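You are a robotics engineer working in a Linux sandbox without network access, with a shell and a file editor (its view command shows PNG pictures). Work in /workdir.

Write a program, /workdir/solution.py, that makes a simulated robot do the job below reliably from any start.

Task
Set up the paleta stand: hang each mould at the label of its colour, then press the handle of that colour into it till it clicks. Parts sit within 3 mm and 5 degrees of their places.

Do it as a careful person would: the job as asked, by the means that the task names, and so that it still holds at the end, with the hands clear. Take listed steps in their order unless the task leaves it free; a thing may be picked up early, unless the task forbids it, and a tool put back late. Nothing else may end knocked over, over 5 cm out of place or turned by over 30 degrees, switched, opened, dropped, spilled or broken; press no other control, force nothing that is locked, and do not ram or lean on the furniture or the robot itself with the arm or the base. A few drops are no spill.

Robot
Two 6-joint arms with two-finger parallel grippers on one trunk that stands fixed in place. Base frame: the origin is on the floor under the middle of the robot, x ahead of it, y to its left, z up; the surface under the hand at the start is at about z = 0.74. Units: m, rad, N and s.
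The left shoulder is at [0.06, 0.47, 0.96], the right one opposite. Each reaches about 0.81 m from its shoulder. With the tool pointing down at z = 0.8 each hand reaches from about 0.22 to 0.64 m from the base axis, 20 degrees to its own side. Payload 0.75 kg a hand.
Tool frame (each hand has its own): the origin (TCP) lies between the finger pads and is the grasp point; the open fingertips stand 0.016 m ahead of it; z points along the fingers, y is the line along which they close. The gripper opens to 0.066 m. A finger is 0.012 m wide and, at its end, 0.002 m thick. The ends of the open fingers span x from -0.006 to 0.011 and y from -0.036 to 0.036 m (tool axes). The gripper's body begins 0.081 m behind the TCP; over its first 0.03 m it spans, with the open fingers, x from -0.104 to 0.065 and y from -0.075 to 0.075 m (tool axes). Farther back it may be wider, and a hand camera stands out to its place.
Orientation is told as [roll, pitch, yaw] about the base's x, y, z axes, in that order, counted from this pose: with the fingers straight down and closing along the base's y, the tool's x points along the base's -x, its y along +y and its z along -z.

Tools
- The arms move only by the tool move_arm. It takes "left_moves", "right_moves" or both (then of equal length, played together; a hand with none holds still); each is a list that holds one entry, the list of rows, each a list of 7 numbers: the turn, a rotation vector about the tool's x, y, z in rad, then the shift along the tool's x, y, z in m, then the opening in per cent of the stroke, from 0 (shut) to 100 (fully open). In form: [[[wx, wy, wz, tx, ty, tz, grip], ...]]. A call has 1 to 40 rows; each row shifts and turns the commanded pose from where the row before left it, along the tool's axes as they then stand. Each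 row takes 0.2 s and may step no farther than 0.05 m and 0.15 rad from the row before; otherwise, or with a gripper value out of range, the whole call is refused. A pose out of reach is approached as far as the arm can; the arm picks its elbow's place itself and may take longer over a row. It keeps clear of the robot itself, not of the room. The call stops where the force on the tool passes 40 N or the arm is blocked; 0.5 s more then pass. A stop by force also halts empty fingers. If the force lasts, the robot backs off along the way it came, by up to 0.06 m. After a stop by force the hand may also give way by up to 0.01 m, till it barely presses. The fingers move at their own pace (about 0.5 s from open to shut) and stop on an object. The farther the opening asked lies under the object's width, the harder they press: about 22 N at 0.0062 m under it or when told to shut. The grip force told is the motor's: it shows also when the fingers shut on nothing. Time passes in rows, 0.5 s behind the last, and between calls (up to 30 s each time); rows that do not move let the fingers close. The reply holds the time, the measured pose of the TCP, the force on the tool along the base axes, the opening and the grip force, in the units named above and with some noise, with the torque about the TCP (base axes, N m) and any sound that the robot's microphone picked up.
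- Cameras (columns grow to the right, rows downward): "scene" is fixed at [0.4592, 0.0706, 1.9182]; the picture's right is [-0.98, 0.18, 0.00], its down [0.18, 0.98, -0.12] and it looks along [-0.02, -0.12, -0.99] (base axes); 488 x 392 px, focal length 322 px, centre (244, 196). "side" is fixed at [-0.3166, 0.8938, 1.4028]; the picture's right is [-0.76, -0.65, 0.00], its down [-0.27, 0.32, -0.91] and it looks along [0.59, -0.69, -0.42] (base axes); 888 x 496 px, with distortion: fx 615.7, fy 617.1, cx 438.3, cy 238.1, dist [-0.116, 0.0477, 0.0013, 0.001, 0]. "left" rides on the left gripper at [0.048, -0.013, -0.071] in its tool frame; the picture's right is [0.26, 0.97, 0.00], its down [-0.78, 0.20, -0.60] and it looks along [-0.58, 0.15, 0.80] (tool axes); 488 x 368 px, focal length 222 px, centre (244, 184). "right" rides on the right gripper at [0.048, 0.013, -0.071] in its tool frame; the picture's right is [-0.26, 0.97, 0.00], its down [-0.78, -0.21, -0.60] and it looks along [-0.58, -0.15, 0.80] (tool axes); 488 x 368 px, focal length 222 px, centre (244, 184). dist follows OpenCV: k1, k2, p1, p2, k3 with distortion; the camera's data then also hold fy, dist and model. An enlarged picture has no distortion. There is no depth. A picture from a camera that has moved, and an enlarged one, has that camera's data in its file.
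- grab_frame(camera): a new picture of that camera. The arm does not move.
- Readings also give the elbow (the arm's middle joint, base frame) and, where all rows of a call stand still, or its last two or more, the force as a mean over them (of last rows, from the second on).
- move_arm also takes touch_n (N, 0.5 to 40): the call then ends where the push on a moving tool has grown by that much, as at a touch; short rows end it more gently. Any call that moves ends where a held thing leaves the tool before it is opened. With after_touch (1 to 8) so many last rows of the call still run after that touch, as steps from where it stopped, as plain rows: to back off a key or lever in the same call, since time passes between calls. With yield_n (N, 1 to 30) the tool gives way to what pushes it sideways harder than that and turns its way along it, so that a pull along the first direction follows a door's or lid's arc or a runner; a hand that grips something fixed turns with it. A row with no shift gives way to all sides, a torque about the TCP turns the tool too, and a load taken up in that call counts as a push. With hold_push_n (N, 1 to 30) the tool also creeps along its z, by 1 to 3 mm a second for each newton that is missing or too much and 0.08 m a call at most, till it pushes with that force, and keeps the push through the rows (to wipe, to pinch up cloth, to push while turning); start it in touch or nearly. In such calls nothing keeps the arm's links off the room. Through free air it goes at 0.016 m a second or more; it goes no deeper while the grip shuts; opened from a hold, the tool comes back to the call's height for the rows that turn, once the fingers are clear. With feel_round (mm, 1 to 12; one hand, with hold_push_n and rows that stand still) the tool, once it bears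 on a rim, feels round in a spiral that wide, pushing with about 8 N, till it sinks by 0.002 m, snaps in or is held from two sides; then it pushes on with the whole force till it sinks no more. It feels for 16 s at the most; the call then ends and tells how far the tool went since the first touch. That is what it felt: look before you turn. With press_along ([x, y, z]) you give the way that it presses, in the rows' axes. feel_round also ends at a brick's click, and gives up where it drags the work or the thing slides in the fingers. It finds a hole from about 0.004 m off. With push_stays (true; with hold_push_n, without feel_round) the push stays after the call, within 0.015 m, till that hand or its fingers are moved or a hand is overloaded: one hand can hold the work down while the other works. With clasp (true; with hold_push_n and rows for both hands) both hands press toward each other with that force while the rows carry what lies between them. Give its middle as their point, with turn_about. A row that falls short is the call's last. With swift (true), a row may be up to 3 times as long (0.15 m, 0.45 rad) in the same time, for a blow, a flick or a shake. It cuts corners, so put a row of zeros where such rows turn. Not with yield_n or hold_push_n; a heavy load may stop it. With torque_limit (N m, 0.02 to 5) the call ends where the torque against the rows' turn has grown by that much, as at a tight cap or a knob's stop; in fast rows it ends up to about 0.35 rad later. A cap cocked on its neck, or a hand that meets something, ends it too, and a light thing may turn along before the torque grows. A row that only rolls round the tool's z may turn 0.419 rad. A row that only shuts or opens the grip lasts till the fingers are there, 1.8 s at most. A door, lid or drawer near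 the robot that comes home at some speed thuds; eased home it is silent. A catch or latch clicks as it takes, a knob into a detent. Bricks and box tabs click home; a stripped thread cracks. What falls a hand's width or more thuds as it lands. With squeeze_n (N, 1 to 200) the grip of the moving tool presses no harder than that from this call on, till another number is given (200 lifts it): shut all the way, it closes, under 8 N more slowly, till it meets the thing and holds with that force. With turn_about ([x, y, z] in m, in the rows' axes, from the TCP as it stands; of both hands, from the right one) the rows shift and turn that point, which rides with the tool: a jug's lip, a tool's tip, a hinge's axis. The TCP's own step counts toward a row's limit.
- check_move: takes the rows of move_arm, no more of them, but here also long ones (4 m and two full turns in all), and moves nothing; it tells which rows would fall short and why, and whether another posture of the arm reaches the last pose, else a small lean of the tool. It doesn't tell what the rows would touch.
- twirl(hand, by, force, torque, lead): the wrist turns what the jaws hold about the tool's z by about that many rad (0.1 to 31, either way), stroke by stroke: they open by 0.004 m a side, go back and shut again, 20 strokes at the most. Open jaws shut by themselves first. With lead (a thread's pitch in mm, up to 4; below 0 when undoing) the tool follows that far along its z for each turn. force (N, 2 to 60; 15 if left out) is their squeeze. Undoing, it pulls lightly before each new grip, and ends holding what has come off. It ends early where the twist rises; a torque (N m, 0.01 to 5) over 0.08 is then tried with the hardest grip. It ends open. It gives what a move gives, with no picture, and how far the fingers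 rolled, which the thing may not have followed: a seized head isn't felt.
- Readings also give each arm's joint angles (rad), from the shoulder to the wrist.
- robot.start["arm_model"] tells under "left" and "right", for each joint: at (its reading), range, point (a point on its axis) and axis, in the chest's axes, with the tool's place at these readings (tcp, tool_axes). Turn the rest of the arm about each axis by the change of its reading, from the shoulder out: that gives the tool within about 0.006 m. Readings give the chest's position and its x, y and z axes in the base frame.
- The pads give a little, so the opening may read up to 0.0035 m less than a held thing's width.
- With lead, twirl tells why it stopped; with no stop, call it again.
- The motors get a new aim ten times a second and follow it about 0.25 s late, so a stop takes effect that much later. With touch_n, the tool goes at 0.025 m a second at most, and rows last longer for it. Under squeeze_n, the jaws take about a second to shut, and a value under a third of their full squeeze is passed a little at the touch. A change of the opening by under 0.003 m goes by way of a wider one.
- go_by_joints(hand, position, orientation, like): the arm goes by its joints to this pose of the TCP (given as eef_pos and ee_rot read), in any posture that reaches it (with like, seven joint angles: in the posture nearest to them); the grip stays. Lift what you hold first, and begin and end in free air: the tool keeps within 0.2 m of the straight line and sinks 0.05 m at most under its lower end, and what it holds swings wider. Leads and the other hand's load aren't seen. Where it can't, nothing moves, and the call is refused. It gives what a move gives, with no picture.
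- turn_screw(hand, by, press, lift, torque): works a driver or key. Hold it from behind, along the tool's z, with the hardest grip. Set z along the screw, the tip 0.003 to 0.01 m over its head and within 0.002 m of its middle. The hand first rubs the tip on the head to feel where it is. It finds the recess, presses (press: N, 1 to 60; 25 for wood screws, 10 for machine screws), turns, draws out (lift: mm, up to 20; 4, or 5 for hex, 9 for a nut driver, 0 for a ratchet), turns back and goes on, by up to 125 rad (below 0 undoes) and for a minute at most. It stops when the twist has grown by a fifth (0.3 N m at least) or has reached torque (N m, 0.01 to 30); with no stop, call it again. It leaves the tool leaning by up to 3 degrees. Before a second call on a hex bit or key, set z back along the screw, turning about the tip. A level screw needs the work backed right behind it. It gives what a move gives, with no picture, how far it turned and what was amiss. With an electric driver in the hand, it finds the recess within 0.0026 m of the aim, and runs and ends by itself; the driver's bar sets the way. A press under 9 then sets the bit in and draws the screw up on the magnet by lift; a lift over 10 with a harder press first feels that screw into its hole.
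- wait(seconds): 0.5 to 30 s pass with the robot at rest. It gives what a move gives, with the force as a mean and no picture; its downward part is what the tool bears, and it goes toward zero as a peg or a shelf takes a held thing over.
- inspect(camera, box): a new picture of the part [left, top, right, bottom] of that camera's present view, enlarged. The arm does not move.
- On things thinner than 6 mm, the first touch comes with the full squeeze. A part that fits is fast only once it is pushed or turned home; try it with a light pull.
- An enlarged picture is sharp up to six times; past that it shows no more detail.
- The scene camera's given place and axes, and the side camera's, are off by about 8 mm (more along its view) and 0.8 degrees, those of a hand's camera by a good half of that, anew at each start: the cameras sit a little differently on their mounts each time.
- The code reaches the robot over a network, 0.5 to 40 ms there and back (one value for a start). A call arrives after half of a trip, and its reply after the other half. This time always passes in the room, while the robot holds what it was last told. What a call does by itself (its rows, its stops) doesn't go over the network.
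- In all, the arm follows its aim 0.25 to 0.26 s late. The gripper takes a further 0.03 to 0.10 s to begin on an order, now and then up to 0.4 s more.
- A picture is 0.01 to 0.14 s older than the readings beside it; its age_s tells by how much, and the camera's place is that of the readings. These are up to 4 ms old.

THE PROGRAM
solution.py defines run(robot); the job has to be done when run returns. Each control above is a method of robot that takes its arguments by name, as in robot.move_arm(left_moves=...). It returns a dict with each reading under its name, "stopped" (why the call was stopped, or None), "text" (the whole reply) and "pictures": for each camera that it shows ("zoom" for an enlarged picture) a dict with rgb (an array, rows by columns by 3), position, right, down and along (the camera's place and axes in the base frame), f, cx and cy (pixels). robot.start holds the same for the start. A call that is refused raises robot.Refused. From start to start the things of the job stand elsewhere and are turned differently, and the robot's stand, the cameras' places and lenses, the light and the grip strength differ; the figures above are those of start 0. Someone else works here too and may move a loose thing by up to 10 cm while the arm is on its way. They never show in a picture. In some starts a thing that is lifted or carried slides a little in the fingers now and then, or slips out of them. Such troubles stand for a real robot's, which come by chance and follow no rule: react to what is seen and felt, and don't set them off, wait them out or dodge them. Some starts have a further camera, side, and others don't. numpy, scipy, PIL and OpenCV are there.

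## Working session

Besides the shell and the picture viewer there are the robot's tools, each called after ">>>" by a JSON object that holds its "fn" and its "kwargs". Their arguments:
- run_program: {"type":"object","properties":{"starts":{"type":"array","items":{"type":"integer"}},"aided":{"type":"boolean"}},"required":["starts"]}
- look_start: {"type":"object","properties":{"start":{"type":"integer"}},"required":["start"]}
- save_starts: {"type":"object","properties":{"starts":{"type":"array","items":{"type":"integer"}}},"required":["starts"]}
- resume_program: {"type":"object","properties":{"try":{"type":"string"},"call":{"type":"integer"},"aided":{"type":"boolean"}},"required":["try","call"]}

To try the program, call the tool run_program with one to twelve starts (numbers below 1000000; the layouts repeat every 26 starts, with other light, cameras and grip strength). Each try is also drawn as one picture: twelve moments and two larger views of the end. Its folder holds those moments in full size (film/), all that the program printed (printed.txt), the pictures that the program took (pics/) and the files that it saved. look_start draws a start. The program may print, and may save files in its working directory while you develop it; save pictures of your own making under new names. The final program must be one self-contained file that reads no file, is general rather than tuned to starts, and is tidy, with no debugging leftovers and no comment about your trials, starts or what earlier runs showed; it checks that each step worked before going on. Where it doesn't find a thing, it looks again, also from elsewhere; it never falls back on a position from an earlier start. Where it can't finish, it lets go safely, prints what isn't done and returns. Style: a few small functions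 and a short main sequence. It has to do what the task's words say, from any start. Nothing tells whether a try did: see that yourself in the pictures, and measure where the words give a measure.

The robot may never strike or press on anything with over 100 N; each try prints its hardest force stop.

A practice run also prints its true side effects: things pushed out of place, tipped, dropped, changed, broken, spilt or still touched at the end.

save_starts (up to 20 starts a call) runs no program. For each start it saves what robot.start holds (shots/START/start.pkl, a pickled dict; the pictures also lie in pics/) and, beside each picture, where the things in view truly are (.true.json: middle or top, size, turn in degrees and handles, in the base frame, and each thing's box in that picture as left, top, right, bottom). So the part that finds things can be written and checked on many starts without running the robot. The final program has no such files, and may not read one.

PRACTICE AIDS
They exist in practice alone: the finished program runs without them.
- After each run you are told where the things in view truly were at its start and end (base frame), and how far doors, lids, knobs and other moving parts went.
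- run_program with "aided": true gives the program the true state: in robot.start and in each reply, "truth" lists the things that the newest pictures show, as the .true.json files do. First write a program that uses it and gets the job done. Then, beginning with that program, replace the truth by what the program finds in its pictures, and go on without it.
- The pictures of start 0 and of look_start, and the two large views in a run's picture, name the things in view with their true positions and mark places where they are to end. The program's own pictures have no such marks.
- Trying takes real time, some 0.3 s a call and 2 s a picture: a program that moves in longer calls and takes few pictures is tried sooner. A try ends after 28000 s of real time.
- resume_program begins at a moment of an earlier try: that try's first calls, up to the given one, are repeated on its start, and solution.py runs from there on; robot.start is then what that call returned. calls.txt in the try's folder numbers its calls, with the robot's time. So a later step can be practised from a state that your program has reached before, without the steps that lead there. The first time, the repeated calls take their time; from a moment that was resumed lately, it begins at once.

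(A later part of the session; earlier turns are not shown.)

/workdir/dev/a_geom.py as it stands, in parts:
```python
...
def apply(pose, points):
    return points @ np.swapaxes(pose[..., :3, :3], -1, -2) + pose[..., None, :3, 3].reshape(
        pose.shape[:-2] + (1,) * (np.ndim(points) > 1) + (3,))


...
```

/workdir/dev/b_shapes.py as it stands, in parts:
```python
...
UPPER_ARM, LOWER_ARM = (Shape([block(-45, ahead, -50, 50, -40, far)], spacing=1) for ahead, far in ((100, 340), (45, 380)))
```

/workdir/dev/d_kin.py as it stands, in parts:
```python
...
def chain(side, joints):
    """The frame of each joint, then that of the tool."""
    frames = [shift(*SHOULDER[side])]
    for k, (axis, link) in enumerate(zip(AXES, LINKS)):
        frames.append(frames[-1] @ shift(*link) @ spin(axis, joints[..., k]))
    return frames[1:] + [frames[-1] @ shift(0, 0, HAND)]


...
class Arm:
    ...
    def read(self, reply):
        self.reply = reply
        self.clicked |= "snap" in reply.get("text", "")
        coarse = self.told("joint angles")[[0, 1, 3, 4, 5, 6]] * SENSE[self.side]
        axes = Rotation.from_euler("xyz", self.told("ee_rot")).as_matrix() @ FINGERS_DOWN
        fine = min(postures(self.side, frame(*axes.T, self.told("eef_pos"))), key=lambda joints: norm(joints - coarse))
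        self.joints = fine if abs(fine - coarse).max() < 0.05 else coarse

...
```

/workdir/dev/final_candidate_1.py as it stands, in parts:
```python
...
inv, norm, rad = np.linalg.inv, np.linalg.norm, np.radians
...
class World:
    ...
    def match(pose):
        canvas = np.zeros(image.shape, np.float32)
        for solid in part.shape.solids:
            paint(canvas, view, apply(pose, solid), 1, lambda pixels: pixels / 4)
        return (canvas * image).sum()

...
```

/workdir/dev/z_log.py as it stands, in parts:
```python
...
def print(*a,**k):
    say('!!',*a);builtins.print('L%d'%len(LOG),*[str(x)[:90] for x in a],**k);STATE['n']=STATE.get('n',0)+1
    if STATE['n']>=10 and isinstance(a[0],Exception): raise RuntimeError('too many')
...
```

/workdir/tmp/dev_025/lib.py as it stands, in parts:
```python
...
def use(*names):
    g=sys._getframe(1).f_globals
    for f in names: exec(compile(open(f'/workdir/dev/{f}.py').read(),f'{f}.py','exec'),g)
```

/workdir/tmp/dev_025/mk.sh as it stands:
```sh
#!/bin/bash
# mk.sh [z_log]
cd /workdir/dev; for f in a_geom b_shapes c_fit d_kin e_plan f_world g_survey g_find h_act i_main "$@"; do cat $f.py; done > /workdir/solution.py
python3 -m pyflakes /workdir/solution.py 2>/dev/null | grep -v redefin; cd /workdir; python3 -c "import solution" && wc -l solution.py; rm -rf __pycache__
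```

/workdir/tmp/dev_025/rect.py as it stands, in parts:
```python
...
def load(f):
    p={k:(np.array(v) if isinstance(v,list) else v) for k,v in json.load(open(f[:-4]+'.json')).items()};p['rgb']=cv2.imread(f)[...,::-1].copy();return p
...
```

View /workdir/runs/041_start1026/film.png

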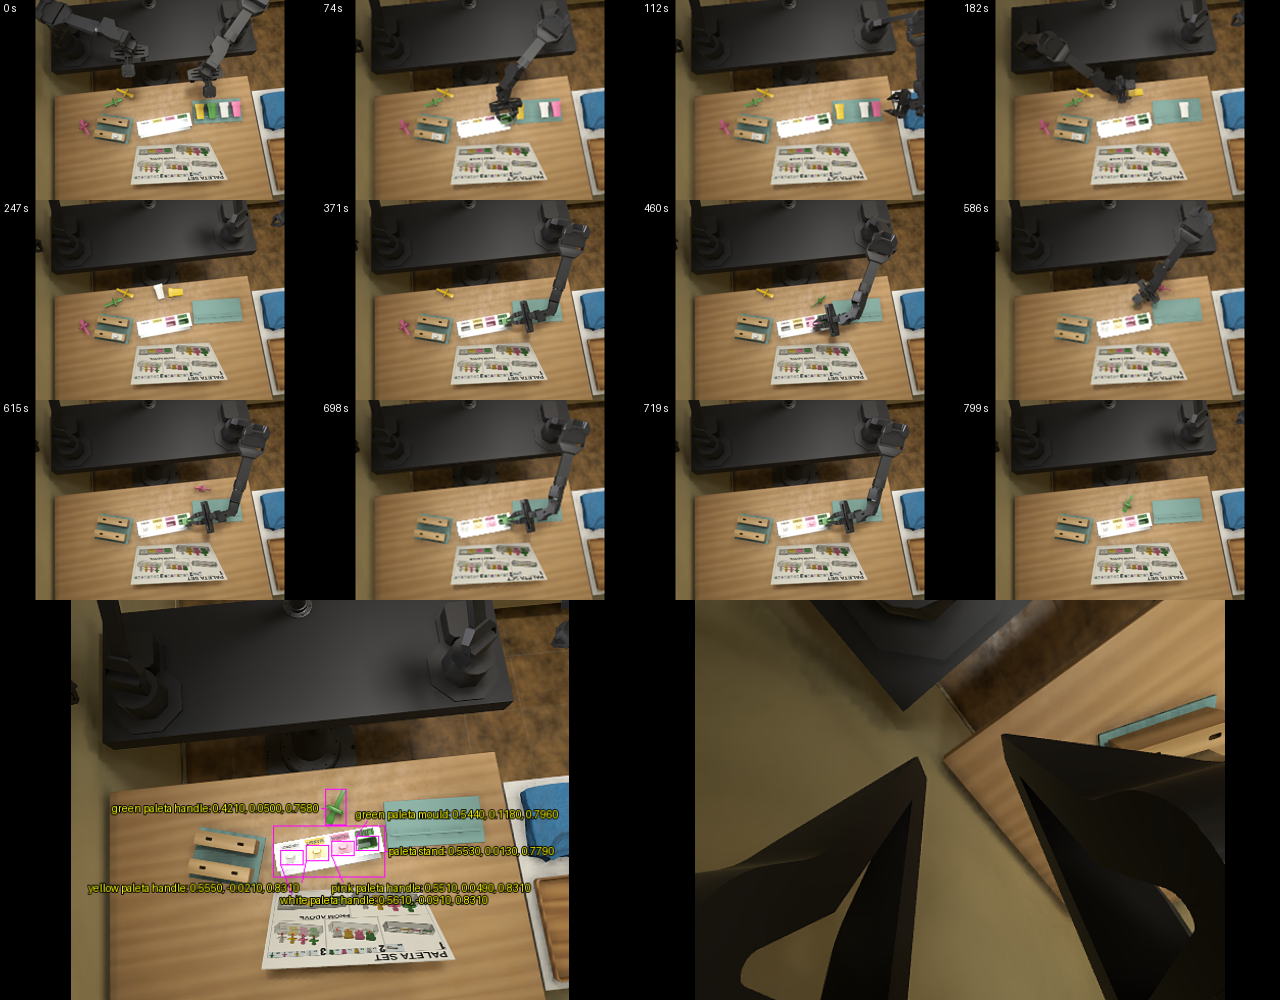

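```bash
cd /workdir/dev; cat z_log.py; cat lg.sh show.py; ./mk.sh z_log
```

```text
import pickle,time,traceback,sys,builtins
np.set_printoptions(precision=1,suppress=True,linewidth=200)
def dg(v): return np.r_[np.degrees(v[:3]),v[3:]*1000].round(1)
LOG=[];TXT=[];STATE={}
def say(*a): TXT.append(' '.join(map(str,a)))
def print(*a,**k):
    say('!!',*a);builtins.print('L%d'%len(LOG),*[str(x)[:90] for x in a],**k);STATE['n']=STATE.get('n',0)+1
    if STATE['n']>=10 and isinstance(a[0],Exception): raise RuntimeError('too many')
def ab(t): return ''.join(w[0] for w in t.name.split()) if ' ' in t.name else t.name[:2]
FITS=[]
_compare=World.compare
def compare(self,eye,view,thing,starts=60):
    f=_compare(self,eye,view,thing,starts)
    if not STATE.get('det') and f.due>20: FITS.append('%s:%d/%d'%(ab(thing),f.found,f.due))
    return f
World.compare=compare
_detect=detect
def detect(world,eye,view,thing):
    STATE['det']=1
    try: r=_detect(world,eye,view,thing)
    finally: STATE['det']=0
    FITS.append('[%s %s]'%(ab(thing),'%d/%d m%d'%(r[1].found,r[1].due,r[0]) if r[1] else '-'));return r
_check=check_load
def check_load(arm,world,view):
    g=arm.grip;f=_check(arm,world,view);FITS.append('load:%d/%d d%s'%(f.found,f.due,dg(gap(g,inv(arm.tool())@f.pose))));return f
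def rel(world,arm,truth):
    T={t['name']:t for t in truth};out=''
    p=arm.load or world.task
    if p.shape not in PART_POINTS or world.stand.pose is None: return ''
    t=T.get(p.name.replace(' ',' paleta '));s=T.get('paleta stand')
    P=arm.tool()@arm.grip if arm.load else p.pose
    if t is None or P is None: return ''
    c=apply(P,p.shape.centre);e=(c-t['centre'])*1000
    out='E%s tilt %.0f/%.0f'%(e.round(0),np.degrees(np.arccos(np.clip(P[2,2],-1,1))),t['tilt'])
    if s is not None and arm.load: out+=' rel%s'%(e-(world.stand.middle()[:3,3]-s['centre'])*1000).round(0)
    return out
def snapshot(world,pic,pose,arm=None,truth=None):
    LOG.append(dict(truth=truth,pic={**pic,'rgb':cv2.imencode('.jpg',pic['rgb'],[1,97,cv2.IMWRITE_JPEG_SAMPLING_FACTOR,cv2.IMWRITE_JPEG_SAMPLING_FACTOR_444])[1]},cam=pose,poses={t.name:t.pose for t in world.things},doubt=world.doubt.astype('f4'),table=(world.front,world.right),
      side=arm and arm.side,tool=arm and arm.tool(),load=arm and arm.load and arm.load.name,grip=arm and arm.grip,opening=arm and float(arm.told('opening')),joints=arm and arm.joints,offsets=arm and arm.offsets.copy(),mount=arm and arm.mount,gains=arm.gains if arm else None))
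_look=look
def look(arm,world,target=None,picture=None):
    if len(LOG)>260: raise RuntimeError('too long')
    reply={} if picture else arm.robot.grab_frame(camera=arm.side);p=picture or reply['pictures'][arm.side];before=arm.tool();t0=time.process_time();FITS.clear()
    try: return _look(arm,world,target,p)
    finally:
        snapshot(world,p,arm.camera(),arm,reply.get("truth"))
        say('L%d'%(len(LOG)-1),arm.side[0],'t%.0f'%arm.reply['time_s'],'d',dg(gap(before,arm.tool())),*FITS,rel(world,arm,reply.get('truth',[])),'%.1fs'%(time.process_time()-t0));FITS.clear()
_overview=overview
def overview(robot,p): STATE['ov']=_overview(robot,p);return STATE['ov']
_survey=survey
def survey(world):
    FITS.clear();_survey(world);snapshot(world,STATE['ov'],world.eye.pose);say('L%d'%(len(LOG)-1),'SURVEY',*FITS);FITS.clear()
_examine=examine
def examine(world,thing):
    try: _examine(world,thing)
    finally:
        if FITS: say('  examined',ab(thing),*FITS);FITS.clear()
_follow=Arm.follow
def follow(self,path):
    q0=self.joints
    try: _follow(self,path)
    finally:
        e=gap(self.frames(path[-1])[-1],self.tool())
        say('     mv %s %3.0f err'%(self.side[0],1000*norm(gap(self.frames(q0)[-1],self.tool())[3:])),dg(e),'q',np.round(self.joints,2).tolist() if abs(q0-self.joints).max()>.3 else '','F',self.told('ft_force'),'o%.1f'%(self.told('opening')*1000),*[l[:150] for l in self.reply['text'].split('\n') if not l.startswith(('left','right','chest','time','head','stops so'))])
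Arm.follow=follow
def desc(G,wd): return 'w%d p%d'%(wd*1000,np.degrees(np.arccos(np.clip(-G[2,2],-1,1))))+('^' if G[2,0]>0 else 'v')
_pick=pick
def pick(world,part,way):
    s='%s %s%.0f %s%s'%(ab(part),way.arm.side[0],way.mark,desc(way.grasp,way.width),'' if way.rest is None else '>');say('## pick',s,part.middle()[:3,3]*1000);STATE.setdefault('steps',[]).append(s.split()[0]+s.split()[1]+s[-1].strip('^v'))
    _pick(world,part,way)
def wrap(name):
    f=globals()[name]
    def g(*a,**k):
        say('##',name);return f(*a,**k)
    globals()[name]=g
for n in ("hang","press","lay_down","let_go","recover","peek"): wrap(n)
_run=run
def run(robot):
    t0=time.time()
    try: _run(robot)
    except Exception: say(traceback.format_exc());builtins.print(traceback.format_exc()[-300:])
    builtins.print(' '.join(STATE.get('steps',[])),'| looks',len(LOG),'cpu %.0f real %.0f'%(time.process_time(),time.time()-t0))
    open('log.txt','w').write('\n'.join(TXT));pickle.dump(LOG,open('log.pkl','wb'))
#!/bin/bash
# lg.sh run from to [nomv]
f=$(ls -d /workdir/runs/*$1)/log.txt
awk -v a=$2 -v b=$3 '/^L[0-9]+ /{n=substr($1,2)+0} n>=a && n<=b' $f | { if [ -n "$4" ]; then grep -v "^     mv"; else cat; fi; } | sed -E 's/ +/ /g; s/\[ /[/g; s/ \]/]/g; s/-0\. /0 /g; s/\. / /g; s/\.\]/]/g; s/ 0\.[0-9]s$//; s/head pan, tilt: [^]]*]//; s/stops so far: [0-9]*, the hardest at [0-9]* N//; s/the force on the tool passed its limit/F/' | cut -c1-${W:-190}
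from lib import use
use('a_geom','b_shapes','c_fit','d_kin','dbg')
def shape_of(n): return {'stand':STAND,'holder':HOLDER,'board':BOARD,'leaflet':LEAFLET}.get(n) or (MOULD if 'mould' in n else HANDLE)
def loadlog(run):
    return pickle.load(open(sorted(glob.glob(f'/workdir/runs/*{run}/log.pkl'))[-1],'rb'))
def picture(r): return {**r['pic'],'rgb':cv2.imdecode(r['pic']['rgb'],1)}
def overlay(r,k=1.3,gam=.8,plain=False):
    v=View(picture(r),r['cam']);items=[(shape_of(n),p) for n,p in r['poses'].items() if p is not None];k=k*488/v.size[0]
    if r['load']: items.append((shape_of(r['load']),r['tool']@r['grip']))
    fing=[(s,r['tool']@shift(0,k_*r['opening']/2,0)) for s,k_ in zip(FINGERS,(1,-1))] if r['side'] else []
    im=(np.clip(v.rgb,0,1)**gam*255).astype('u1');im=cv2.resize(im,None,fx=k,fy=k,interpolation=cv2.INTER_CUBIC)
    for it in [] if plain else items:
        v.hiders=fing+[o for o in items if o is not it]
        idx,side,outer,w=visible_edges(v,*it)
        if not len(idx):continue
        u=(v.project(apply(it[1],it[0].points[idx]))+.5)*k-.5
        for p,o in zip(u,outer): cv2.circle(im,(int(p[0]*16),int(p[1]*16)),12,(255,0,0) if o else (0,80,255),-1,cv2.LINE_AA,4)
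    return im[:int(368*k*v.size[0]/488+.5)] if __name__=="__main__" else im
if __name__=='__main__':
    L=loadlog(sys.argv[1]);ids=sys.argv[2:]
    k=2 if len(ids)<=2 else 1.3 if len(ids)<=6 else 1
    mont([overlay(L[int(i.strip('p'))],k,plain='p' in i) for i in ids],2 if len(ids) in(2,4) else min(len(ids),3 if len(ids)<=9 else 4),'/workdir/tmp/a.png',ids)
1829 solution.py
```

>>> {"fn": "run_program", "kwargs": {"starts": [1026,1037,1028,1033], "aided": true}}

```text
start 1026: the program ran to its end; ended at 467 s after 400 calls; force stops 0; side effects: none; picture: runs/042_start1026/film.png
truly, at the start (base frame, m): paleta stand middle [0.553, 0.013, 0.779], turned -86.0 degrees; green paleta mould middle [0.495, 0.3, 0.765], turned -93.0 degrees; pink paleta mould middle [0.502, 0.444, 0.765], turned -93.0 degrees; yellow paleta mould middle [0.492, 0.228, 0.765], turned -93.0 degrees; white paleta mould middle [0.498, 0.372, 0.765], turned -93.0 degrees; green paleta handle middle [0.383, -0.277, 0.758], turned -159.0 degrees; pink paleta handle middle [0.513, -0.449, 0.758], turned -59.0 degrees; yellow paleta handle middle [0.329, -0.203, 0.756], turned -31.0 degrees; white paleta handle middle [0.586, -0.251, 0.816], turned -106.0 degrees; mould board middle [0.497, 0.336, 0.748], turned -93.0 degrees; handle holder middle [0.535, -0.284, 0.78], turned -106.0 degrees
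truly, at the end (base frame, m): paleta stand middle [0.553, 0.013, 0.779], turned -86.0 degrees; green paleta mould middle [0.545, 0.118, 0.796], turned 95.0 degrees; pink paleta mould middle [0.55, 0.047, 0.796], turned 94.0 degrees; yellow paleta mould middle [0.555, -0.021, 0.796], turned 95.0 degrees; white paleta mould middle [0.561, -0.092, 0.796], turned 94.0 degrees; green paleta handle middle [0.545, 0.118, 0.831], turned 95.0 degrees; pink paleta handle middle [0.55, 0.047, 0.831], turned -86.0 degrees; yellow paleta handle middle [0.555, -0.021, 0.831], turned -85.0 degrees; white paleta handle middle [0.561, -0.092, 0.831], turned -86.0 degrees
gml-3 pml-6 yml-8> ymr-8 wml-7> wmr-3 ghr-8> ghl1 phr-8> phl1 yhr-2 whr2 | looks 120 cpu 88 real 652

start 1037: the program ran to its end; ended at 457 s after 404 calls; force stops 0; side effects: none; picture: runs/042_start1037/film.png
truly, at the start (base frame, m): paleta stand middle [0.444, -0.001, 0.779], turned -110.0 degrees; green paleta mould middle [0.411, 0.287, 0.765], turned -95.0 degrees; pink paleta mould middle [0.424, 0.431, 0.765], turned -95.0 degrees; yellow paleta mould middle [0.405, 0.215, 0.765], turned -95.0 degrees; white paleta mould middle [0.418, 0.359, 0.765], turned -95.0 degrees; green paleta handle middle [0.39, -0.471, 0.758], turned -173.0 degrees; pink paleta handle middle [0.579, -0.324, 0.758], turned -58.0 degrees; yellow paleta handle middle [0.383, -0.246, 0.81], turned -70.0 degrees; white paleta handle middle [0.523, -0.274, 0.758], turned 99.0 degrees; handle holder middle [0.38, -0.299, 0.78], turned -93.0 degrees; mould board middle [0.415, 0.323, 0.748], turned -95.0 degrees; paleta leaflet middle [0.68, 0.032, 0.873], turned -82.0 degrees
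truly, at the end (base frame, m): paleta stand middle [0.444, -0.001, 0.779], turned -110.0 degrees; green paleta mould middle [0.479, 0.098, 0.796], turned 70.0 degrees; pink paleta mould middle [0.457, 0.031, 0.796], turned 70.0 degrees; yellow paleta mould middle [0.432, -0.035, 0.796], turned 70.0 degrees; white paleta mould middle [0.409, -0.099, 0.796], turned 70.0 degrees; green paleta handle middle [0.479, 0.098, 0.831], turned -110.0 degrees; pink paleta handle middle [0.457, 0.031, 0.831], turned -110.0 degrees; yellow paleta handle middle [0.432, -0.035, 0.831], turned -110.0 degrees; white paleta handle middle [0.409, -0.099, 0.831], turned 70.0 degrees
L74 the yellow handle did not click
L85 the pink handle has slid in the fingers
gml-4 pml-8 yml-3 wml-4 ghr-7> ghl1 yhr2 phr-8> phl-1 whr-8> whr-1 | looks 119 cpu 82 real 670

start 1028: the program ran to its end; ended at 568 s after 489 calls; force stops 0; side effects: none; picture: runs/042_start1028/film.png
truly, at the start (base frame, m): paleta stand middle [0.529, -0.142, 0.779], turned -85.0 degrees; green paleta mould middle [0.517, 0.142, 0.765], turned -92.0 degrees; pink paleta mould middle [0.522, 0.286, 0.765], turned -92.0 degrees; yellow paleta mould middle [0.515, 0.07, 0.765], turned -92.0 degrees; white paleta mould middle [0.52, 0.214, 0.765], turned -92.0 degrees; green paleta handle middle [0.517, -0.571, 0.796], turned -160.0 degrees; pink paleta handle middle [0.603, -0.455, 0.753], turned -121.0 degrees; yellow paleta handle middle [0.378, -0.425, 0.796], turned -59.0 degrees; white paleta handle middle [0.552, -0.352, 0.758], turned 4.0 degrees; mould board middle [0.519, 0.178, 0.748], turned -92.0 degrees; handle holder middle [0.486, -0.471, 0.78], turned -65.0 degrees
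truly, at the end (base frame, m): paleta stand middle [0.529, -0.141, 0.779], turned -85.0 degrees; green paleta mould middle [0.519, -0.036, 0.796], turned 96.0 degrees; pink paleta mould middle [0.526, -0.107, 0.796], turned 95.0 degrees; yellow paleta mould middle [0.532, -0.176, 0.796], turned 95.0 degrees; white paleta mould middle [0.54, -0.245, 0.796], turned 96.0 degrees; green paleta handle middle [0.519, -0.036, 0.831], turned -84.0 degrees; pink paleta handle middle [0.526, -0.107, 0.831], turned 95.0 degrees; yellow paleta handle middle [0.532, -0.176, 0.831], turned 95.0 degrees; white paleta handle middle [0.54, -0.245, 0.831], turned 95.0 degrees
L101 the pink handle did not click
L107 the pink handle is not where it was
gml-7> gmr-0 yml-5> ymr-0 pml-9> pmr-3 wml-7> wmr-3 ghr2 phr-9 yhr2 whr-9> whr-4 phr-2 | looks 145 cpu 126 real 826

start 1033: the program ran to its end; ended at 456 s after 405 calls; force stops 0; side effects: none; picture: runs/042_start1033/film.png
truly, at the start (base frame, m): paleta stand middle [0.45, 0.013, 0.779], turned -85.0 degrees; green paleta mould middle [0.387, 0.301, 0.765], turned -82.0 degrees; pink paleta mould middle [0.367, 0.444, 0.765], turned -82.0 degrees; yellow paleta mould middle [0.397, 0.23, 0.765], turned -82.0 degrees; white paleta mould middle [0.377, 0.373, 0.765], turned -82.0 degrees; green paleta handle middle [0.269, -0.323, 0.756], turned -131.0 degrees; pink paleta handle middle [0.415, -0.396, 0.796], turned -19.0 degrees; yellow paleta handle middle [0.297, -0.206, 0.796], turned 36.0 degrees; white paleta handle middle [0.496, -0.258, 0.756], turned -57.0 degrees; handle holder middle [0.379, -0.296, 0.78], turned -82.0 degrees; mould board middle [0.382, 0.337, 0.748], turned -82.0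 degrees; paleta leaflet middle [0.679, 0.028, 0.873], turned -95.0 degrees
truly, at the end (base frame, m): paleta stand middle [0.45, 0.013, 0.779], turned -85.0 degrees; green paleta mould middle [0.441, 0.117, 0.796], turned 95.0 degrees; pink paleta mould middle [0.447, 0.049, 0.796], turned 95.0 degrees; yellow paleta mould middle [0.453, -0.021, 0.796], turned 95.0 degrees; white paleta mould middle [0.459, -0.091, 0.796], turned 95.0 degrees; green paleta handle middle [0.441, 0.117, 0.831], turned -85.0 degrees; pink paleta handle middle [0.447, 0.049, 0.831], turned -85.0 degrees; yellow paleta handle middle [0.453, -0.021, 0.831], turned -85.0 degrees; white paleta handle middle [0.459, -0.091, 0.831], turned -85.0 degrees
L16 the yellow mould is not where it was
L64 the right arm was stopped: stopped in row 26 (right hand): the arm was blocked (upper arm 
gml-3 yml-1 wml-7> wmr-0 pml-7> pml-3 yml-4 phr1 yhr2 whr-7> whr1 phr1 ghr-9> ghl-1 | looks 120 cpu 89 real 643
```

```bash
cd /workdir; cp dev/final_candidate_1.py solution.py; cd dev; grep -n "blocked" ../runs/042_start1033/log.txt | cut -c1-500; W=260 ./lg.sh 042_start1033 61 65; grep -l "blocked" ../runs/*/log.txt ../runs/*/printed.txt; awk '$2>=335 && $2<=400' ../runs/041_start1026/calls.txt | tr '\n' ';'
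```

```text
203:     mv r 249 err [ 0.3  0.3 -0.4  2.  -0.6  7. ] q [0.68, -0.45, 2.47, -0.94, 0.84, -1.49] F [-4.3 -1.7 -4.1] o34.8 the right upper arm leant on something, up to 74 N hardest press of base, trunk or arm so far: 74 N stopped in row 26 (right hand): the arm was blocked (upper arm on something outside); the commanded pose is now the measured one
204:!! the right arm was stopped: stopped in row 26 (right hand): the arm was blocked (upper arm on something outside); the commanded pose is now the measured one
L61 l t224 d [-0.2 0 0.1 0.2 0 0.3] wh:31/31 st:122/127 load:127/134 d[0 0 0.2 0.1 0.1 -0.1] E[-2 1 0] tilt 0/0 rel[1 -1 1]
 mv l 10 err [0.1 0 -0.3 0.3 -0.2 1.6] q F [0 -1.9 4.4] o54.8
 mv l 12 err [-0.2 -0.4 0.3 0.7 1.1 1] q F [0.5 -1.6 3.5] o54.8
 mv l 12 err [-0.1 -0.1 0.1 0.4 0.1 0] q F [-0.2 -2.7 3.1] o54.8
 mv l 12 err [0 0 -0.3 0 -0.4 -0.1] q F [0.8 -1.8 2] o54.8
L62 l t227 d [0 0.2 0 0 0.1 -0.7] pm:37/37 wm:33/33 wh:56/58 st:102/108 load:117/121 d[-0.1 -0.4 -0.1 0 0 0] E[-3 2 -1] tilt 0/0 rel[1 0 0]
 mv l 11 err [0.3 0.3 -0.1 0.2 1.1 -2.1] q F [-3.1 5.8 1.8] o54.8
 mv l 8 err [0.3 0.2 0 -0.5 1 -0.9] q F [-1.7 4.1 3] o54.8
 mv l 9 err [0.6 0 0.1 -0.5 0.7 -0.7] q F [-5.6 12.8 2.6] o54.8
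## let_go
 mv l 40 err [-0.4 -0.2 0.4 1 -1.3 1.3] q F [7.2 -14.9 -4.6] o62.8
L63 l t231 d [0 -0.1 0 -0.1 0 0.1] st:101/101 pm:91/93 wm:83/83 wh:85/87 ym:109/110 E[-3 1 -1] tilt 0/0
## pick ph r1 w9 p45^ [413.2 -392.4 798.9]
 mv l 687 err [0.2 0 -0.5 -0.8 -0.9 -0.2] q [0.59, -0.63, 1.85, 0.0, 2.0, 0.0] F [4.4 2.5 4.5] o62.8
 mv r 249 err [0.3 0.3 -0.4 2 -0.6 7] q [0.68, -0.45, 2.47, -0.94, 0.84, -1.49] F [-4.3 -1.7 -4.1] o34.8 the right upper arm leant on something, up to 74 N hardest press of base, trunk or arm so far: 74 N stopped in row 26 (right hand): the arm was blocked (up
!! the right arm was stopped: stopped in row 26 (right hand): the arm was blocked (upper arm on something outside); the commanded pose is now the measured one
## recover
 mv r 247 err [0 0.2 0.5 -0.2 -0.1 -1.4] q [-0.3, -0.62, 1.85, -0.0, 2.0, -0.01] F [-4.7 2.6 -7.6] o34.8 the right upper arm leant on something, up to 22 N hardest press of base, trunk or arm so far: 74 N
L64 SURVEY le:134/134 st:365/365 ho:170/173 bo:289/324 gm:96/107 pm:107/109 ym:104/110 wm:110/111 gh:115/125 ph:70/73 yh:71/71 wh:107/113
## pick yh r2 w24 p22^ [294.6 -205.2 793.4]
 mv r 322 err [0.1 0 0.1 -1.1 -1.1 0.1] q [0.35, 0.1, 1.81, 0.5, 1.5, 1.19] F [-9.1 -3.6 -1.5] o48.8 hardest press of base, trunk or arm so far: 74 N
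L65 r t261 d [0 -0.3 -0.1 1.4 -1.7 -0.1] st:90/91 ho:117/138 wm:57/57 gh:95/97 ph:41/64 yh:48/59 yh:49/59 E[-2 1 -1] tilt 10/10
 mv r 114 err [0 0 0.1 -0.1 -0.4 0.9] q [0.44, 0.25, 2.0, 0.58, 1.16, 1.06] F [1.8 0.8 3.5] o48.8 hardest press of base, trunk or arm so far: 74 N
../runs/042_start1033/log.txt
../runs/042_start1033/printed.txt
273 336.7 s move_arm;274 336.8 s grab_frame;275 337.7 s move_arm;276 337.8 s grab_frame;277 338.6 s move_arm;278 339.3 s move_arm;279 339.4 s grab_frame;280 340.2 s move_arm;281 341.1 s move_arm;282 342.3 s move_arm;283 342.3 s grab_frame;284 346.6 s move_arm;285 351.8 s move_arm;286 351.8 s grab_frame;287 353.3 s move_arm;288 353.3 s grab_frame;289 354.2 s move_arm;290 355.0 s move_arm;291 355.8 s move_arm;292 356.5 s move_arm;293 356.5 s grab_frame;294 357.4 s move_arm;295 357.4 s grab_frame;296 358.3 s move_arm;297 359.0 s move_arm;298 359.0 s grab_frame;299 360.2 s move_arm;300 361.3 s move_arm;301 361.4 s grab_frame;302 368.2 s move_arm;303 368.3 s grab_frame;304 369.4 s move_arm;305 369.4 s grab_frame;306 370.3 s move_arm;307 371.1 s move_arm;308 371.1 s grab_frame;309 371.1 s inspect;310 371.2 s inspect;311 371.3 s inspect;312 371.4 s inspect;313 371.4 s inspect;314 371.5 s inspect;315 372.1 s grab_frame;316 373.1 s move_arm;317 373.1 s grab_frame;318 374.2 s move_arm;319 374.2 s grab_frame;320 375.1 s move_arm;321 376.0 s move_arm;322 376.0 s grab_frame;323 376.1 s inspect;324 376.2 s inspect;325 376.3 s inspect;326 376.4 s inspect;327 376.5 s inspect;328 376.6 s inspect;329 377.2 s grab_frame;330 378.3 s move_arm;331 378.3 s grab_frame;332 379.6 s move_arm;333 379.6 s grab_frame;334 380.6 s move_arm;335 381.4 s move_arm;336 381.4 s grab_frame;337 381.5 s inspect;338 381.6 s inspect;339 381.7 s inspect;340 381.8 s inspect;341 381.8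 s inspect;342 381.9 s inspect;343 382.5 s grab_frame;344 389.4 s move_arm;345 389.5 s grab_frame;346 390.4 s move_arm;347 390.4 s grab_frame;348 391.4 s move_arm;349 392.1 s move_arm;350 392.2 s grab_frame;351 393.1 s move_arm;352 395.2 s move_arm;353 396.3 s move_arm;354 396.4 s grab_frame;
```

```bash
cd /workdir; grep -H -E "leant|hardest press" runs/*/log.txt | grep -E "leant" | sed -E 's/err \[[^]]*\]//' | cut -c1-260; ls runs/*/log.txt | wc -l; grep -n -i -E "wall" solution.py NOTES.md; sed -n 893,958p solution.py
```

```text
runs/042_start1033/log.txt:     mv r 249  q [0.68, -0.45, 2.47, -0.94, 0.84, -1.49] F [-4.3 -1.7 -4.1] o34.8 the right upper arm leant on something, up to 74 N hardest press of base, trunk or arm so far: 74 N stopped in row 26 (right hand): the arm was blocked
runs/042_start1033/log.txt:     mv r 247  q [-0.3, -0.62, 1.85, -0.0, 2.0, -0.01] F [-4.7  2.6 -7.6] o34.8 the right upper arm leant on something, up to 22 N hardest press of base, trunk or arm so far: 74 N
91
solution.py:905:        """Takes the table's edges; a wall may stand at its right end and a loaded table at its left."""
solution.py:914:        self.by_the_wall = (Shape([block(-500, 1200, -1000, right / MM + 25, top + 150, 2000)], spacing=1), np.eye(4))
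solution.py:1331:    obstacles = world.obstacles() + [world.by_the_wall]
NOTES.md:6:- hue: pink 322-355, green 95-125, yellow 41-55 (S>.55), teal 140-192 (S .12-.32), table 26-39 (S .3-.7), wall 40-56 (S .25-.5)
        self.eye = Thing(Shape([block(-1, 1, -1, 1, -1, 1)]))
        owners = [*self.arms, self.eye, *self.things]
        ends = np.cumsum([0] + [9 if owner in self.arms else 6 for owner in owners])
        self.span = {owner: slice(a, b) for owner, a, b in zip(owners, ends, ends[1:])}
        self.doubt = np.zeros((ends[-1], ends[-1]))
        for arm in self.arms:
            self.loosen(arm, np.diag(np.r_[rad([1, 1.2, 1.2, 2.5, 2.5, 2.5]), [3 * MM] * 3] ** 2))
        self.eye.pose = camera_pose(robot.start["pictures"]["scene"])
        self.loosen(self.eye, spread(0.6, (6, 6, 14), self.eye.pose))
        self.set_table(0.3, -0.62)

    def set_table(self, front, right):
        """Takes the table's edges; a wall may stand at its right end and a loaded table at its left."""
        self.front, self.right, self.left = front, right, right + TABLE_LENGTH
        top = TABLE / MM
        self.fixed = [(Shape([solid], spacing=1), np.eye(4)) for solid in (
            block(0, 1200, -900, 900, 600, top - 2), block(-300, 187, -630, 630, 700, 835),
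            block(-60, 165, 365, 575, 830, 850), block(-60, 165, -575, -365, 830, 850),
            block(-20, 135, 400, 540, 830, 1010), block(-20, 135, -540, -400, 830, 1010),
            block(-220, -90, -60, 60, 830, 2000), block(-500, 1200, -1000, right / MM - 15, 0, 2000),
            block(200, 1200, self.left / MM + 20, 1200, 600, top + 55))]
        self.by_the_wall = (Shape([block(-500, 1200, -1000, right / MM + 25, top + 150, 2000)], spacing=1), np.eye(4))

    def on_table(self, points, margin):
        """Whether these points are over the part of the table that the arms can reach."""
        x, y = points[..., 0], points[..., 1]
        return (x > self.front + margin) & (x < 0.75 - margin) & (y > self.right + margin) & (y < self.left - margin)

    def placed(self, but=None):
        """Shapes and poses of the things that stand somewhere, all but one."""
        return [(t.shape, t.pose) for t in self.things if t is not but and t.pose is not None]

    def obstacles(self, but=None):
        return self.fixed + self.placed(but)

    def seat(self, part):
        """Where a part belongs: a mould in its slot, a handle on its mould."""
        mould = self.moulds[part.colour]
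        return mould.pose if part is not mould and mould.carrier else self.stand.pose @ SEATS[part.colour]

    def in_seat(self, part):
        return self.stand.pose is not None and min(miss(part.pose @ way, self.seat(part)) for way in WAYS_ROUND) < 3.5 * MM

    def riders(self, thing):
        return [part for part in self.parts if part.carrier is thing]

    def fasten(self, part):
        """Takes a part to be in its seat, so that it goes wherever the stand goes."""
        part.carrier = self.stand
        self.place(part, self.stand.pose @ SEATS[part.colour], spread(0.6, (0.5, 0.5, 0.3), self.stand.pose), self.stand)

    def loosen(self, owner, doubt):
        """Adds to the doubt about an arm or a thing, and about all that this thing carries."""
        effect = np.eye(len(self.doubt))[:, self.span[owner]]
        for rider in self.riders(owner):
            effect[self.span[rider]] = owner.motion(rider.middle()[:3, 3])
        self.doubt += effect @ doubt @ effect.T

    def place(self, thing, pose, doubt, by=None):
        """Gives a thing a new pose, which has that doubt of its own and shares the doubt of what it is placed by."""
        thing.pose = pose
        mixing = np.eye(len(self.doubt))
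        mixing[self.span[thing]] = 0
        if by is not None:
            mixing[self.span[thing], self.span[by]] = by.motion(thing.middle()[:3, 3])
        self.doubt = mixing @ self.doubt @ mixing.T
```

View /workdir/runs/042_start1033/film.png

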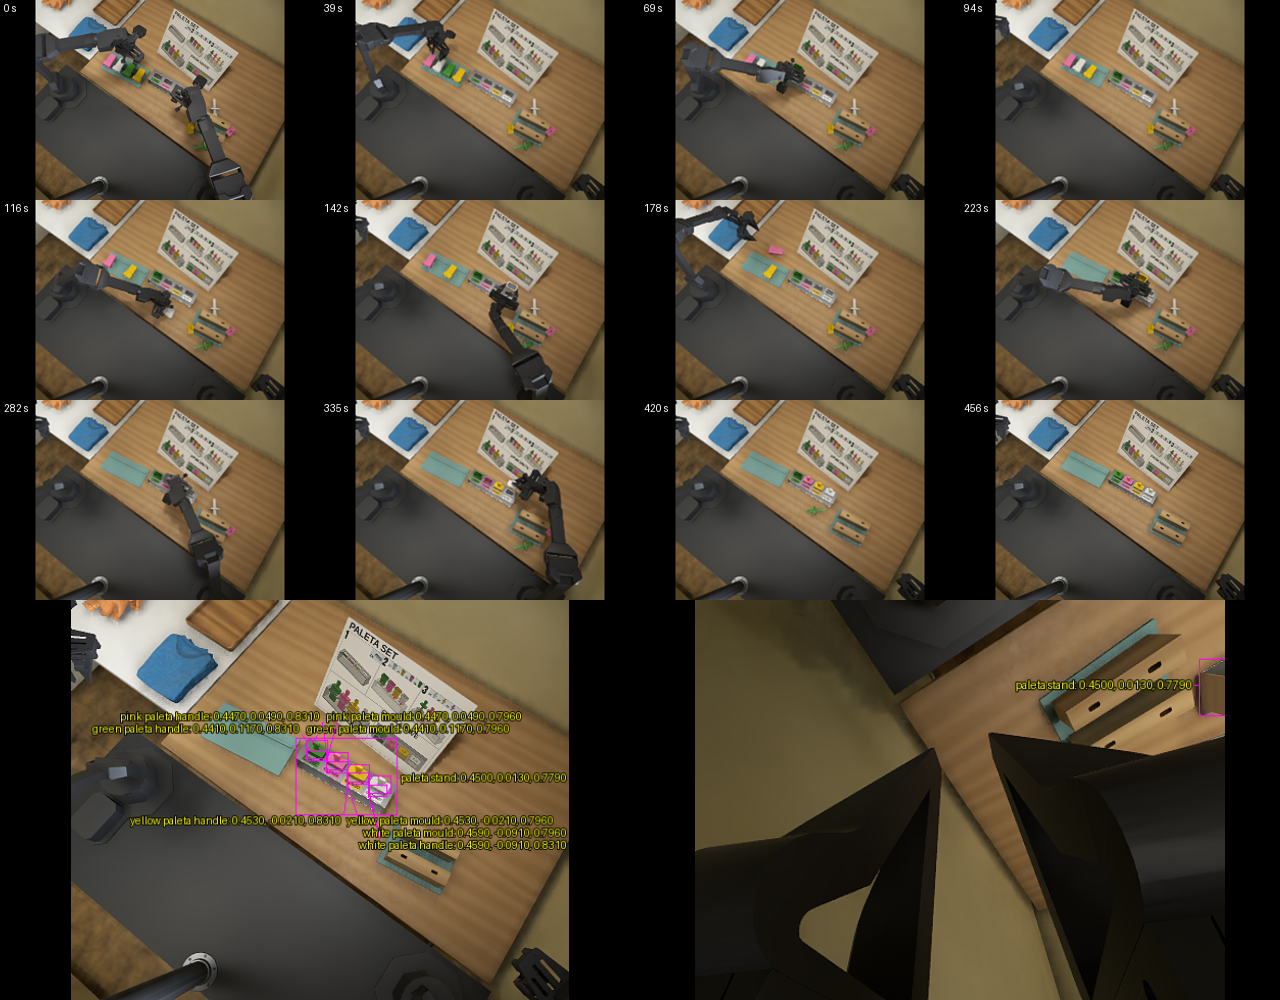

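```bash
cd /workdir/dev; grep -l "hardest press" ../runs/*/log.txt; cat lib.py; cat > t_up.py <<'EOF'
from lib import use
use('a_geom','b_shapes','c_fit','d_kin','dbg')
import re
np.set_printoptions(precision=3,suppress=True)
L=pickle.load(open('/workdir/runs/042_start1033/log.pkl','rb'))
print(set(r['table'] for r in L), L[65]['offsets'])
q=np.array([0.68,-0.45,2.47,-0.94,0.84,-1.49]);f=chain('right',q)
print('elbow',f[2][:3,3],'corner',apply(f[1],np.array([0,0,.3])),'box min y',apply(f[1],UPPER_ARM.corners)[:,1].min())
out=[]
for p in sorted(glob.glob('/workdir/runs/*/log.txt')):
    try: T=pickle.load(open(p.replace('.txt','.pkl'),'rb'))
    except Exception: continue
    right=T[-1].get('table',(0,None))[1]
    if right is None: continue
    qs=[r['joints'] for r in T if r['side']=='right']+[np.array(eval(m)) for m in re.findall(r'mv r .* q (\[[^]]*\])',open(p).read())]
    F=chain('right',np.array(qs))[1];c=apply(F,np.array([0,0,.3]))[:,1]-right;b=apply(F,UPPER_ARM.corners)[...,1].min(1)-right
    out.append((b.min(),c[b.argmin()],right,p[14:-8],np.array(qs)[b.argmin()][:3]))
for o in sorted(out,key=lambda o:o[0])[:10]: print('%.3f %.3f right %.3f'%o[:3],*o[3:])
print(sorted((round(o[2],3),int(o[3].split('start')[1])%26) for o in out)[-16:])
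EOF
python3 t_up.py
```

```text
../runs/042_start1033/log.txt
import sys
def use(*names):
    g=sys._getframe(1).f_globals
    for f in names: exec(compile(open(f'/workdir/dev/{f}.py').read(),f'{f}.py','exec'),g)
{(np.float64(0.2), np.float64(-0.6249999999999998)), (np.float64(0.2025), np.float64(-0.6349999999999998)), (np.float64(0.20500000000000002), np.float64(-0.6449999999999998))} [-0.004  0.     0.004  0.042 -0.057 -0.045 -0.009 -0.002  0.002]
elbow [ 0.    -0.518  1.256] corner [-0.041 -0.552  1.23 ] box min y -0.6273485242808987
-0.018 0.087 right -0.640 021_start3 [-0.663  0.467  2.745]
-0.002 0.073 right -0.625 042_start1033 [ 0.68 -0.45  2.47]
0.013 0.088 right -0.630 025_start19 [ 0.858 -0.325  2.441]
0.014 0.106 right -0.650 039_start283 [-0.461  0.588  2.434]
0.017 0.108 right -0.625 021_start2 [-0.435  0.381  2.669]
0.020 0.101 right -0.630 032_start76 [-0.33   0.654  2.13 ]
0.021 0.095 right -0.630 032_start71 [ 0.784 -0.311  2.374]
0.021 0.101 right -0.620 026_start25 [-0.306  0.58   2.477]
0.021 0.131 right -0.685 026_start0 [-0.754  0.419  2.371]
0.022 0.106 right -0.625 033_start81 [-0.351  0.498  2.05 ]
[(np.float64(-0.63), 12), (np.float64(-0.63), 17), (np.float64(-0.63), 19), (np.float64(-0.63), 19), (np.float64(-0.63), 23), (np.float64(-0.63), 24), (np.float64(-0.63), 25), (np.float64(-0.625), 2), (np.float64(-0.625), 3), (np.float64(-0.625), 19), (np.float64(-0.622), 23), (np.float64(-0.62), 13), (np.float64(-0.62), 17), (np.float64(-0.62), 17), (np.float64(-0.62), 23), (np.float64(-0.62), 25)]
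```

```bash
cd /workdir
cat > solution.py <<'EOF'
def run(robot):
    s = robot.start
    print({k: v for k, v in s.items() if k.startswith("left")})
    print([l for l in s.get("text", "").split("\n") if not l.startswith(("left", "right", "chest"))])
    r = robot.wait(seconds=1)
    print(r["left_eef_pos"], r["left_ft_force"])
    r = robot.grab_frame(camera="left")
    print([(t["name"], t["centre"], t.get("tilt")) for t in r.get("truth", []) if "green" in t["name"]])
EOF
ls runs/041_start1026/pics | grep png | awk -F_ '$1>=300 && $1<=345' | tr '\n' ' '
```

```text
301_right.png 303_right.png 305_right.png 308_right.png 313_right.png 316_left.png 318_left.png 323_left.png 325_left.png 328_left.png 332_left.png 334_left.png 336_left.png 339_scene.png 340_zoom.png 341_zoom.png 342_zoom.png 343_zoom.png 344_zoom.png 345_zoom.png 
```

>>> {"fn": "resume_program", "kwargs": {"try": "041_start1026", "call": 307, "aided": true}}

```text
start 1026: the program ran to its end; ended at 373 s after 2 calls; force stops 0; side effects: pop handle green is still touched; picture: runs/043_start1026/film.png
truly, at the start (base frame, m): paleta stand middle [0.553, 0.013, 0.779], turned -86.0 degrees; green paleta mould middle [0.495, 0.3, 0.765], turned -93.0 degrees; pink paleta mould middle [0.502, 0.444, 0.765], turned -93.0 degrees; yellow paleta mould middle [0.492, 0.228, 0.765], turned -93.0 degrees; white paleta mould middle [0.498, 0.372, 0.765], turned -93.0 degrees; green paleta handle middle [0.383, -0.277, 0.758], turned -159.0 degrees; pink paleta handle middle [0.513, -0.449, 0.758], turned -59.0 degrees; yellow paleta handle middle [0.329, -0.203, 0.756], turned -31.0 degrees; white paleta handle middle [0.586, -0.251, 0.816], turned -106.0 degrees; mould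 board middle [0.497, 0.336, 0.748], turned -93.0 degrees; handle holder middle [0.535, -0.284, 0.78], turned -106.0 degrees
truly, at the end (base frame, m): paleta stand middle [0.553, 0.013, 0.779], turned -86.0 degrees; green paleta mould middle [0.544, 0.118, 0.796], turned 94.0 degrees; pink paleta mould middle [0.55, 0.048, 0.796], turned 95.0 degrees; yellow paleta mould middle [0.554, -0.021, 0.796], turned 94.0 degrees; white paleta mould middle [0.56, -0.091, 0.796], turned 95.0 degrees; green paleta handle middle [0.549, 0.129, 0.903], turned 95.0 degrees; pink paleta handle middle [0.513, -0.449, 0.758], turned -59.0 degrees; yellow paleta handle middle [0.329, -0.203, 0.756], turned -31.0 degrees; white paleta handle middle [0.586, -0.251, 0.816], turned -106.0 degrees; paleta leaflet middle [0.759, 0.046, 0.873], turned -94.0 degrees; mould board middle [0.497, 0.336, 0.748], turned -93.0 degrees
{'left_eef_pos': [0.5471, 0.1323, 0.9422], 'left_ee_rot': [0.052, 1.03, 1.681], 'left_ft_force': [-1.2, -0.3, -4.6], 'left_torque': [0.09, -0.18, 0.16], 'left_opening': 0.007, 'left_finger_force': 21.2, 'left_joint angles': [0.335, 0.658, 0.0, 1.312, 1.157, 1.052, 1.421], 'left_elbow': [0.278, 0.3939, 1.161], "left joints allow a turn about the tool's z of": [4.363, -1.571]}
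['time_s: 371.1']
[0.5475, 0.1321, 0.9435] [-1.6, -0.6, -5.1]
[('green paleta mould', [0.544, 0.118, 0.796], 0), ('green paleta handle', [0.549, 0.129, 0.903], 1)]
```

>>> {"fn": "resume_program", "kwargs": {"try": "041_start1026", "call": 306, "aided": true}}

```text
start 1026: the program ran to its end; ended at 372 s after 2 calls; force stops 0; side effects: pop handle green is still touched; picture: runs/044_start1026/film.png
truly, at the start (base frame, m): paleta stand middle [0.553, 0.013, 0.779], turned -86.0 degrees; green paleta mould middle [0.495, 0.3, 0.765], turned -93.0 degrees; pink paleta mould middle [0.502, 0.444, 0.765], turned -93.0 degrees; yellow paleta mould middle [0.492, 0.228, 0.765], turned -93.0 degrees; white paleta mould middle [0.498, 0.372, 0.765], turned -93.0 degrees; green paleta handle middle [0.383, -0.277, 0.758], turned -159.0 degrees; pink paleta handle middle [0.513, -0.449, 0.758], turned -59.0 degrees; yellow paleta handle middle [0.329, -0.203, 0.756], turned -31.0 degrees; white paleta handle middle [0.586, -0.251, 0.816], turned -106.0 degrees; mould board middle [0.497, 0.336, 0.748], turned -93.0 degrees; handle holder middle [0.535, -0.284, 0.78], turned -106.0 degrees
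truly, at the end (base frame, m): paleta stand middle [0.553, 0.013, 0.779], turned -86.0 degrees; green paleta mould middle [0.544, 0.118, 0.796], turned 94.0 degrees; pink paleta mould middle [0.55, 0.048, 0.796], turned 95.0 degrees; yellow paleta mould middle [0.554, -0.021, 0.796], turned 94.0 degrees; white paleta mould middle [0.56, -0.091, 0.796], turned 95.0 degrees; green paleta handle middle [0.548, 0.124, 0.899], turned 95.0 degrees; pink paleta handle middle [0.513, -0.449, 0.758], turned -59.0 degrees; yellow paleta handle middle [0.329, -0.203, 0.756], turned -31.0 degrees; white paleta handle middle [0.586, -0.251, 0.816], turned -106.0 degrees; paleta leaflet middle [0.759, 0.046, 0.873], turned -94.0 degrees; mould board middle [0.497, 0.336, 0.748], turned -93.0 degrees; handle holder middle [0.535, -0.284, 0.78], turned -106.0 degrees
{'left_eef_pos': [0.5456, 0.1276, 0.9392], 'left_ee_rot': [0.028, 1.033, 1.656], 'left_ft_force': [15.1, -5.0, -2.3], 'left_torque': [-0.13, 0.03, -0.12], 'left_opening': 0.007, 'left_finger_force': 21.2, 'left_joint angles': [0.346, 0.66, 0.0, 1.319, 1.168, 1.037, 1.4], 'left_elbow': [0.277, 0.3919, 1.161], "left joints allow a turn about the tool's z of": [4.363, -1.571]}
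['time_s: 370.3']
[0.5454, 0.1274, 0.9398] [12.4, -4.4, -3.2]
[('green paleta mould', [0.544, 0.118, 0.796], 0), ('green paleta handle', [0.548, 0.124, 0.899], 0)]
```

>>> {"fn": "resume_program", "kwargs": {"try": "041_start1026", "call": 304, "aided": true}}

```text
start 1026: the program ran to its end; ended at 371 s after 2 calls; force stops 0; side effects: pop handle green is still touched; pop handle green does not stay where it was left; picture: runs/045_start1026/film.png
truly, at the start (base frame, m): paleta stand middle [0.553, 0.013, 0.779], turned -86.0 degrees; green paleta mould middle [0.495, 0.3, 0.765], turned -93.0 degrees; pink paleta mould middle [0.502, 0.444, 0.765], turned -93.0 degrees; yellow paleta mould middle [0.492, 0.228, 0.765], turned -93.0 degrees; white paleta mould middle [0.498, 0.372, 0.765], turned -93.0 degrees; green paleta handle middle [0.383, -0.277, 0.758], turned -159.0 degrees; pink paleta handle middle [0.513, -0.449, 0.758], turned -59.0 degrees; yellow paleta handle middle [0.329, -0.203, 0.756], turned -31.0 degrees; white paleta handle middle [0.586, -0.251, 0.816], turned -106.0 degrees; mould board middle [0.497, 0.336, 0.748], turned -93.0 degrees; handle holder middle [0.535, -0.284, 0.78], turned -106.0 degrees
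truly, at the end (base frame, m): paleta stand middle [0.553, 0.013, 0.779], turned -86.0 degrees; green paleta mould middle [0.544, 0.118, 0.796], turned 94.0 degrees; pink paleta mould middle [0.55, 0.048, 0.796], turned 95.0 degrees; yellow paleta mould middle [0.554, -0.021, 0.796], turned 94.0 degrees; white paleta mould middle [0.56, -0.091, 0.796], turned 95.0 degrees; green paleta handle middle [0.549, 0.124, 0.899], turned 95.0 degrees; pink paleta handle middle [0.513, -0.449, 0.758], turned -59.0 degrees; yellow paleta handle middle [0.329, -0.203, 0.756], turned -31.0 degrees; white paleta handle middle [0.586, -0.251, 0.816], turned -106.0 degrees; paleta leaflet middle [0.759, 0.046, 0.873], turned -94.0 degrees; mould board middle [0.497, 0.336, 0.748], turned -93.0 degrees; handle holder middle [0.535, -0.284, 0.78], turned -106.0 degrees
{'left_eef_pos': [0.5469, 0.1274, 0.9411], 'left_ee_rot': [0.026, 1.037, 1.658], 'left_ft_force': [3.8, -0.7, 4.1], 'left_torque': [-0.01, 0.04, -0.21], 'left_opening': 0.007, 'left_finger_force': 21.2, 'left_joint angles': [0.344, 0.66, 0.0, 1.316, 1.171, 1.037, 1.401], 'left_elbow': [0.277, 0.3919, 1.161], "left joints allow a turn about the tool's z of": [4.363, -1.571]}
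['time_s: 369.4']
[0.5466, 0.1271, 0.9398] [1.5, -0.3, 3.2]
[('green paleta mould', [0.544, 0.118, 0.796], 0), ('green paleta handle', [0.549, 0.124, 0.899], 0)]
```

```bash
cd /workdir; cp dev/final_candidate_1.py solution.py
```

```text
(no output)
```

```bash
cd /workdir/dev; cmp ../solution.py final_candidate_1.py; cat > t_sync.py <<'EOF'
import glob,re,numpy as np
np.set_printoptions(precision=1,suppress=True,linewidth=200)
for p in sorted(glob.glob('/workdir/runs/0[34]*/log.txt')):
    lines=open(p).read().split('\n')
    stops=[(i,l[7]) for i,l in enumerate(lines) if l.startswith('!! the') and 'arm was stopped' in l]
    if not stops: continue
    i0,side=stops[0]
    def errs(a,b,s):
        out=[]
        for l in lines[a:b]:
            m=re.match(r'\s+mv (\w)\s+(\d+) err \[([^]]*)\]',l)
            if m and m[1]==s and int(m[2])>100 and 'stopped' not in l: out.append([float(x) for x in m[3].split()])
        return np.array(out)
    o='l' if side=='r' else 'r'
    f=lambda e:'-' if len(e)==0 else 'n%d rot %.2f pos %.1f'%(len(e),np.median(np.linalg.norm(e[:,:3],axis=1)),np.median(np.linalg.norm(e[:,3:],axis=1)))
    print(p[14:-8],''.join(s for _,s in stops),'| other before',f(errs(0,i0,o)),'| after',f(errs(i0,None,o)),'| same after',f(errs(i0,None,side)))
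EOF
python3 t_sync.py
```

```text
033_start81 lrl | other before n4 rot 0.41 pos 2.2 | after n26 rot 0.44 pos 2.4 | same after n22 rot 0.37 pos 1.8
039_start288 l | other before n3 rot 0.37 pos 2.4 | after n21 rot 0.33 pos 3.1 | same after n12 rot 0.37 pos 2.1
039_start82 l | other before n3 rot 0.40 pos 2.6 | after n31 rot 0.37 pos 1.6 | same after n17 rot 0.41 pos 2.3
042_start1033 r | other before n23 rot 0.30 pos 1.2 | after n4 rot 0.88 pos 4.5 | same after n16 rot 0.32 pos 2.0
```

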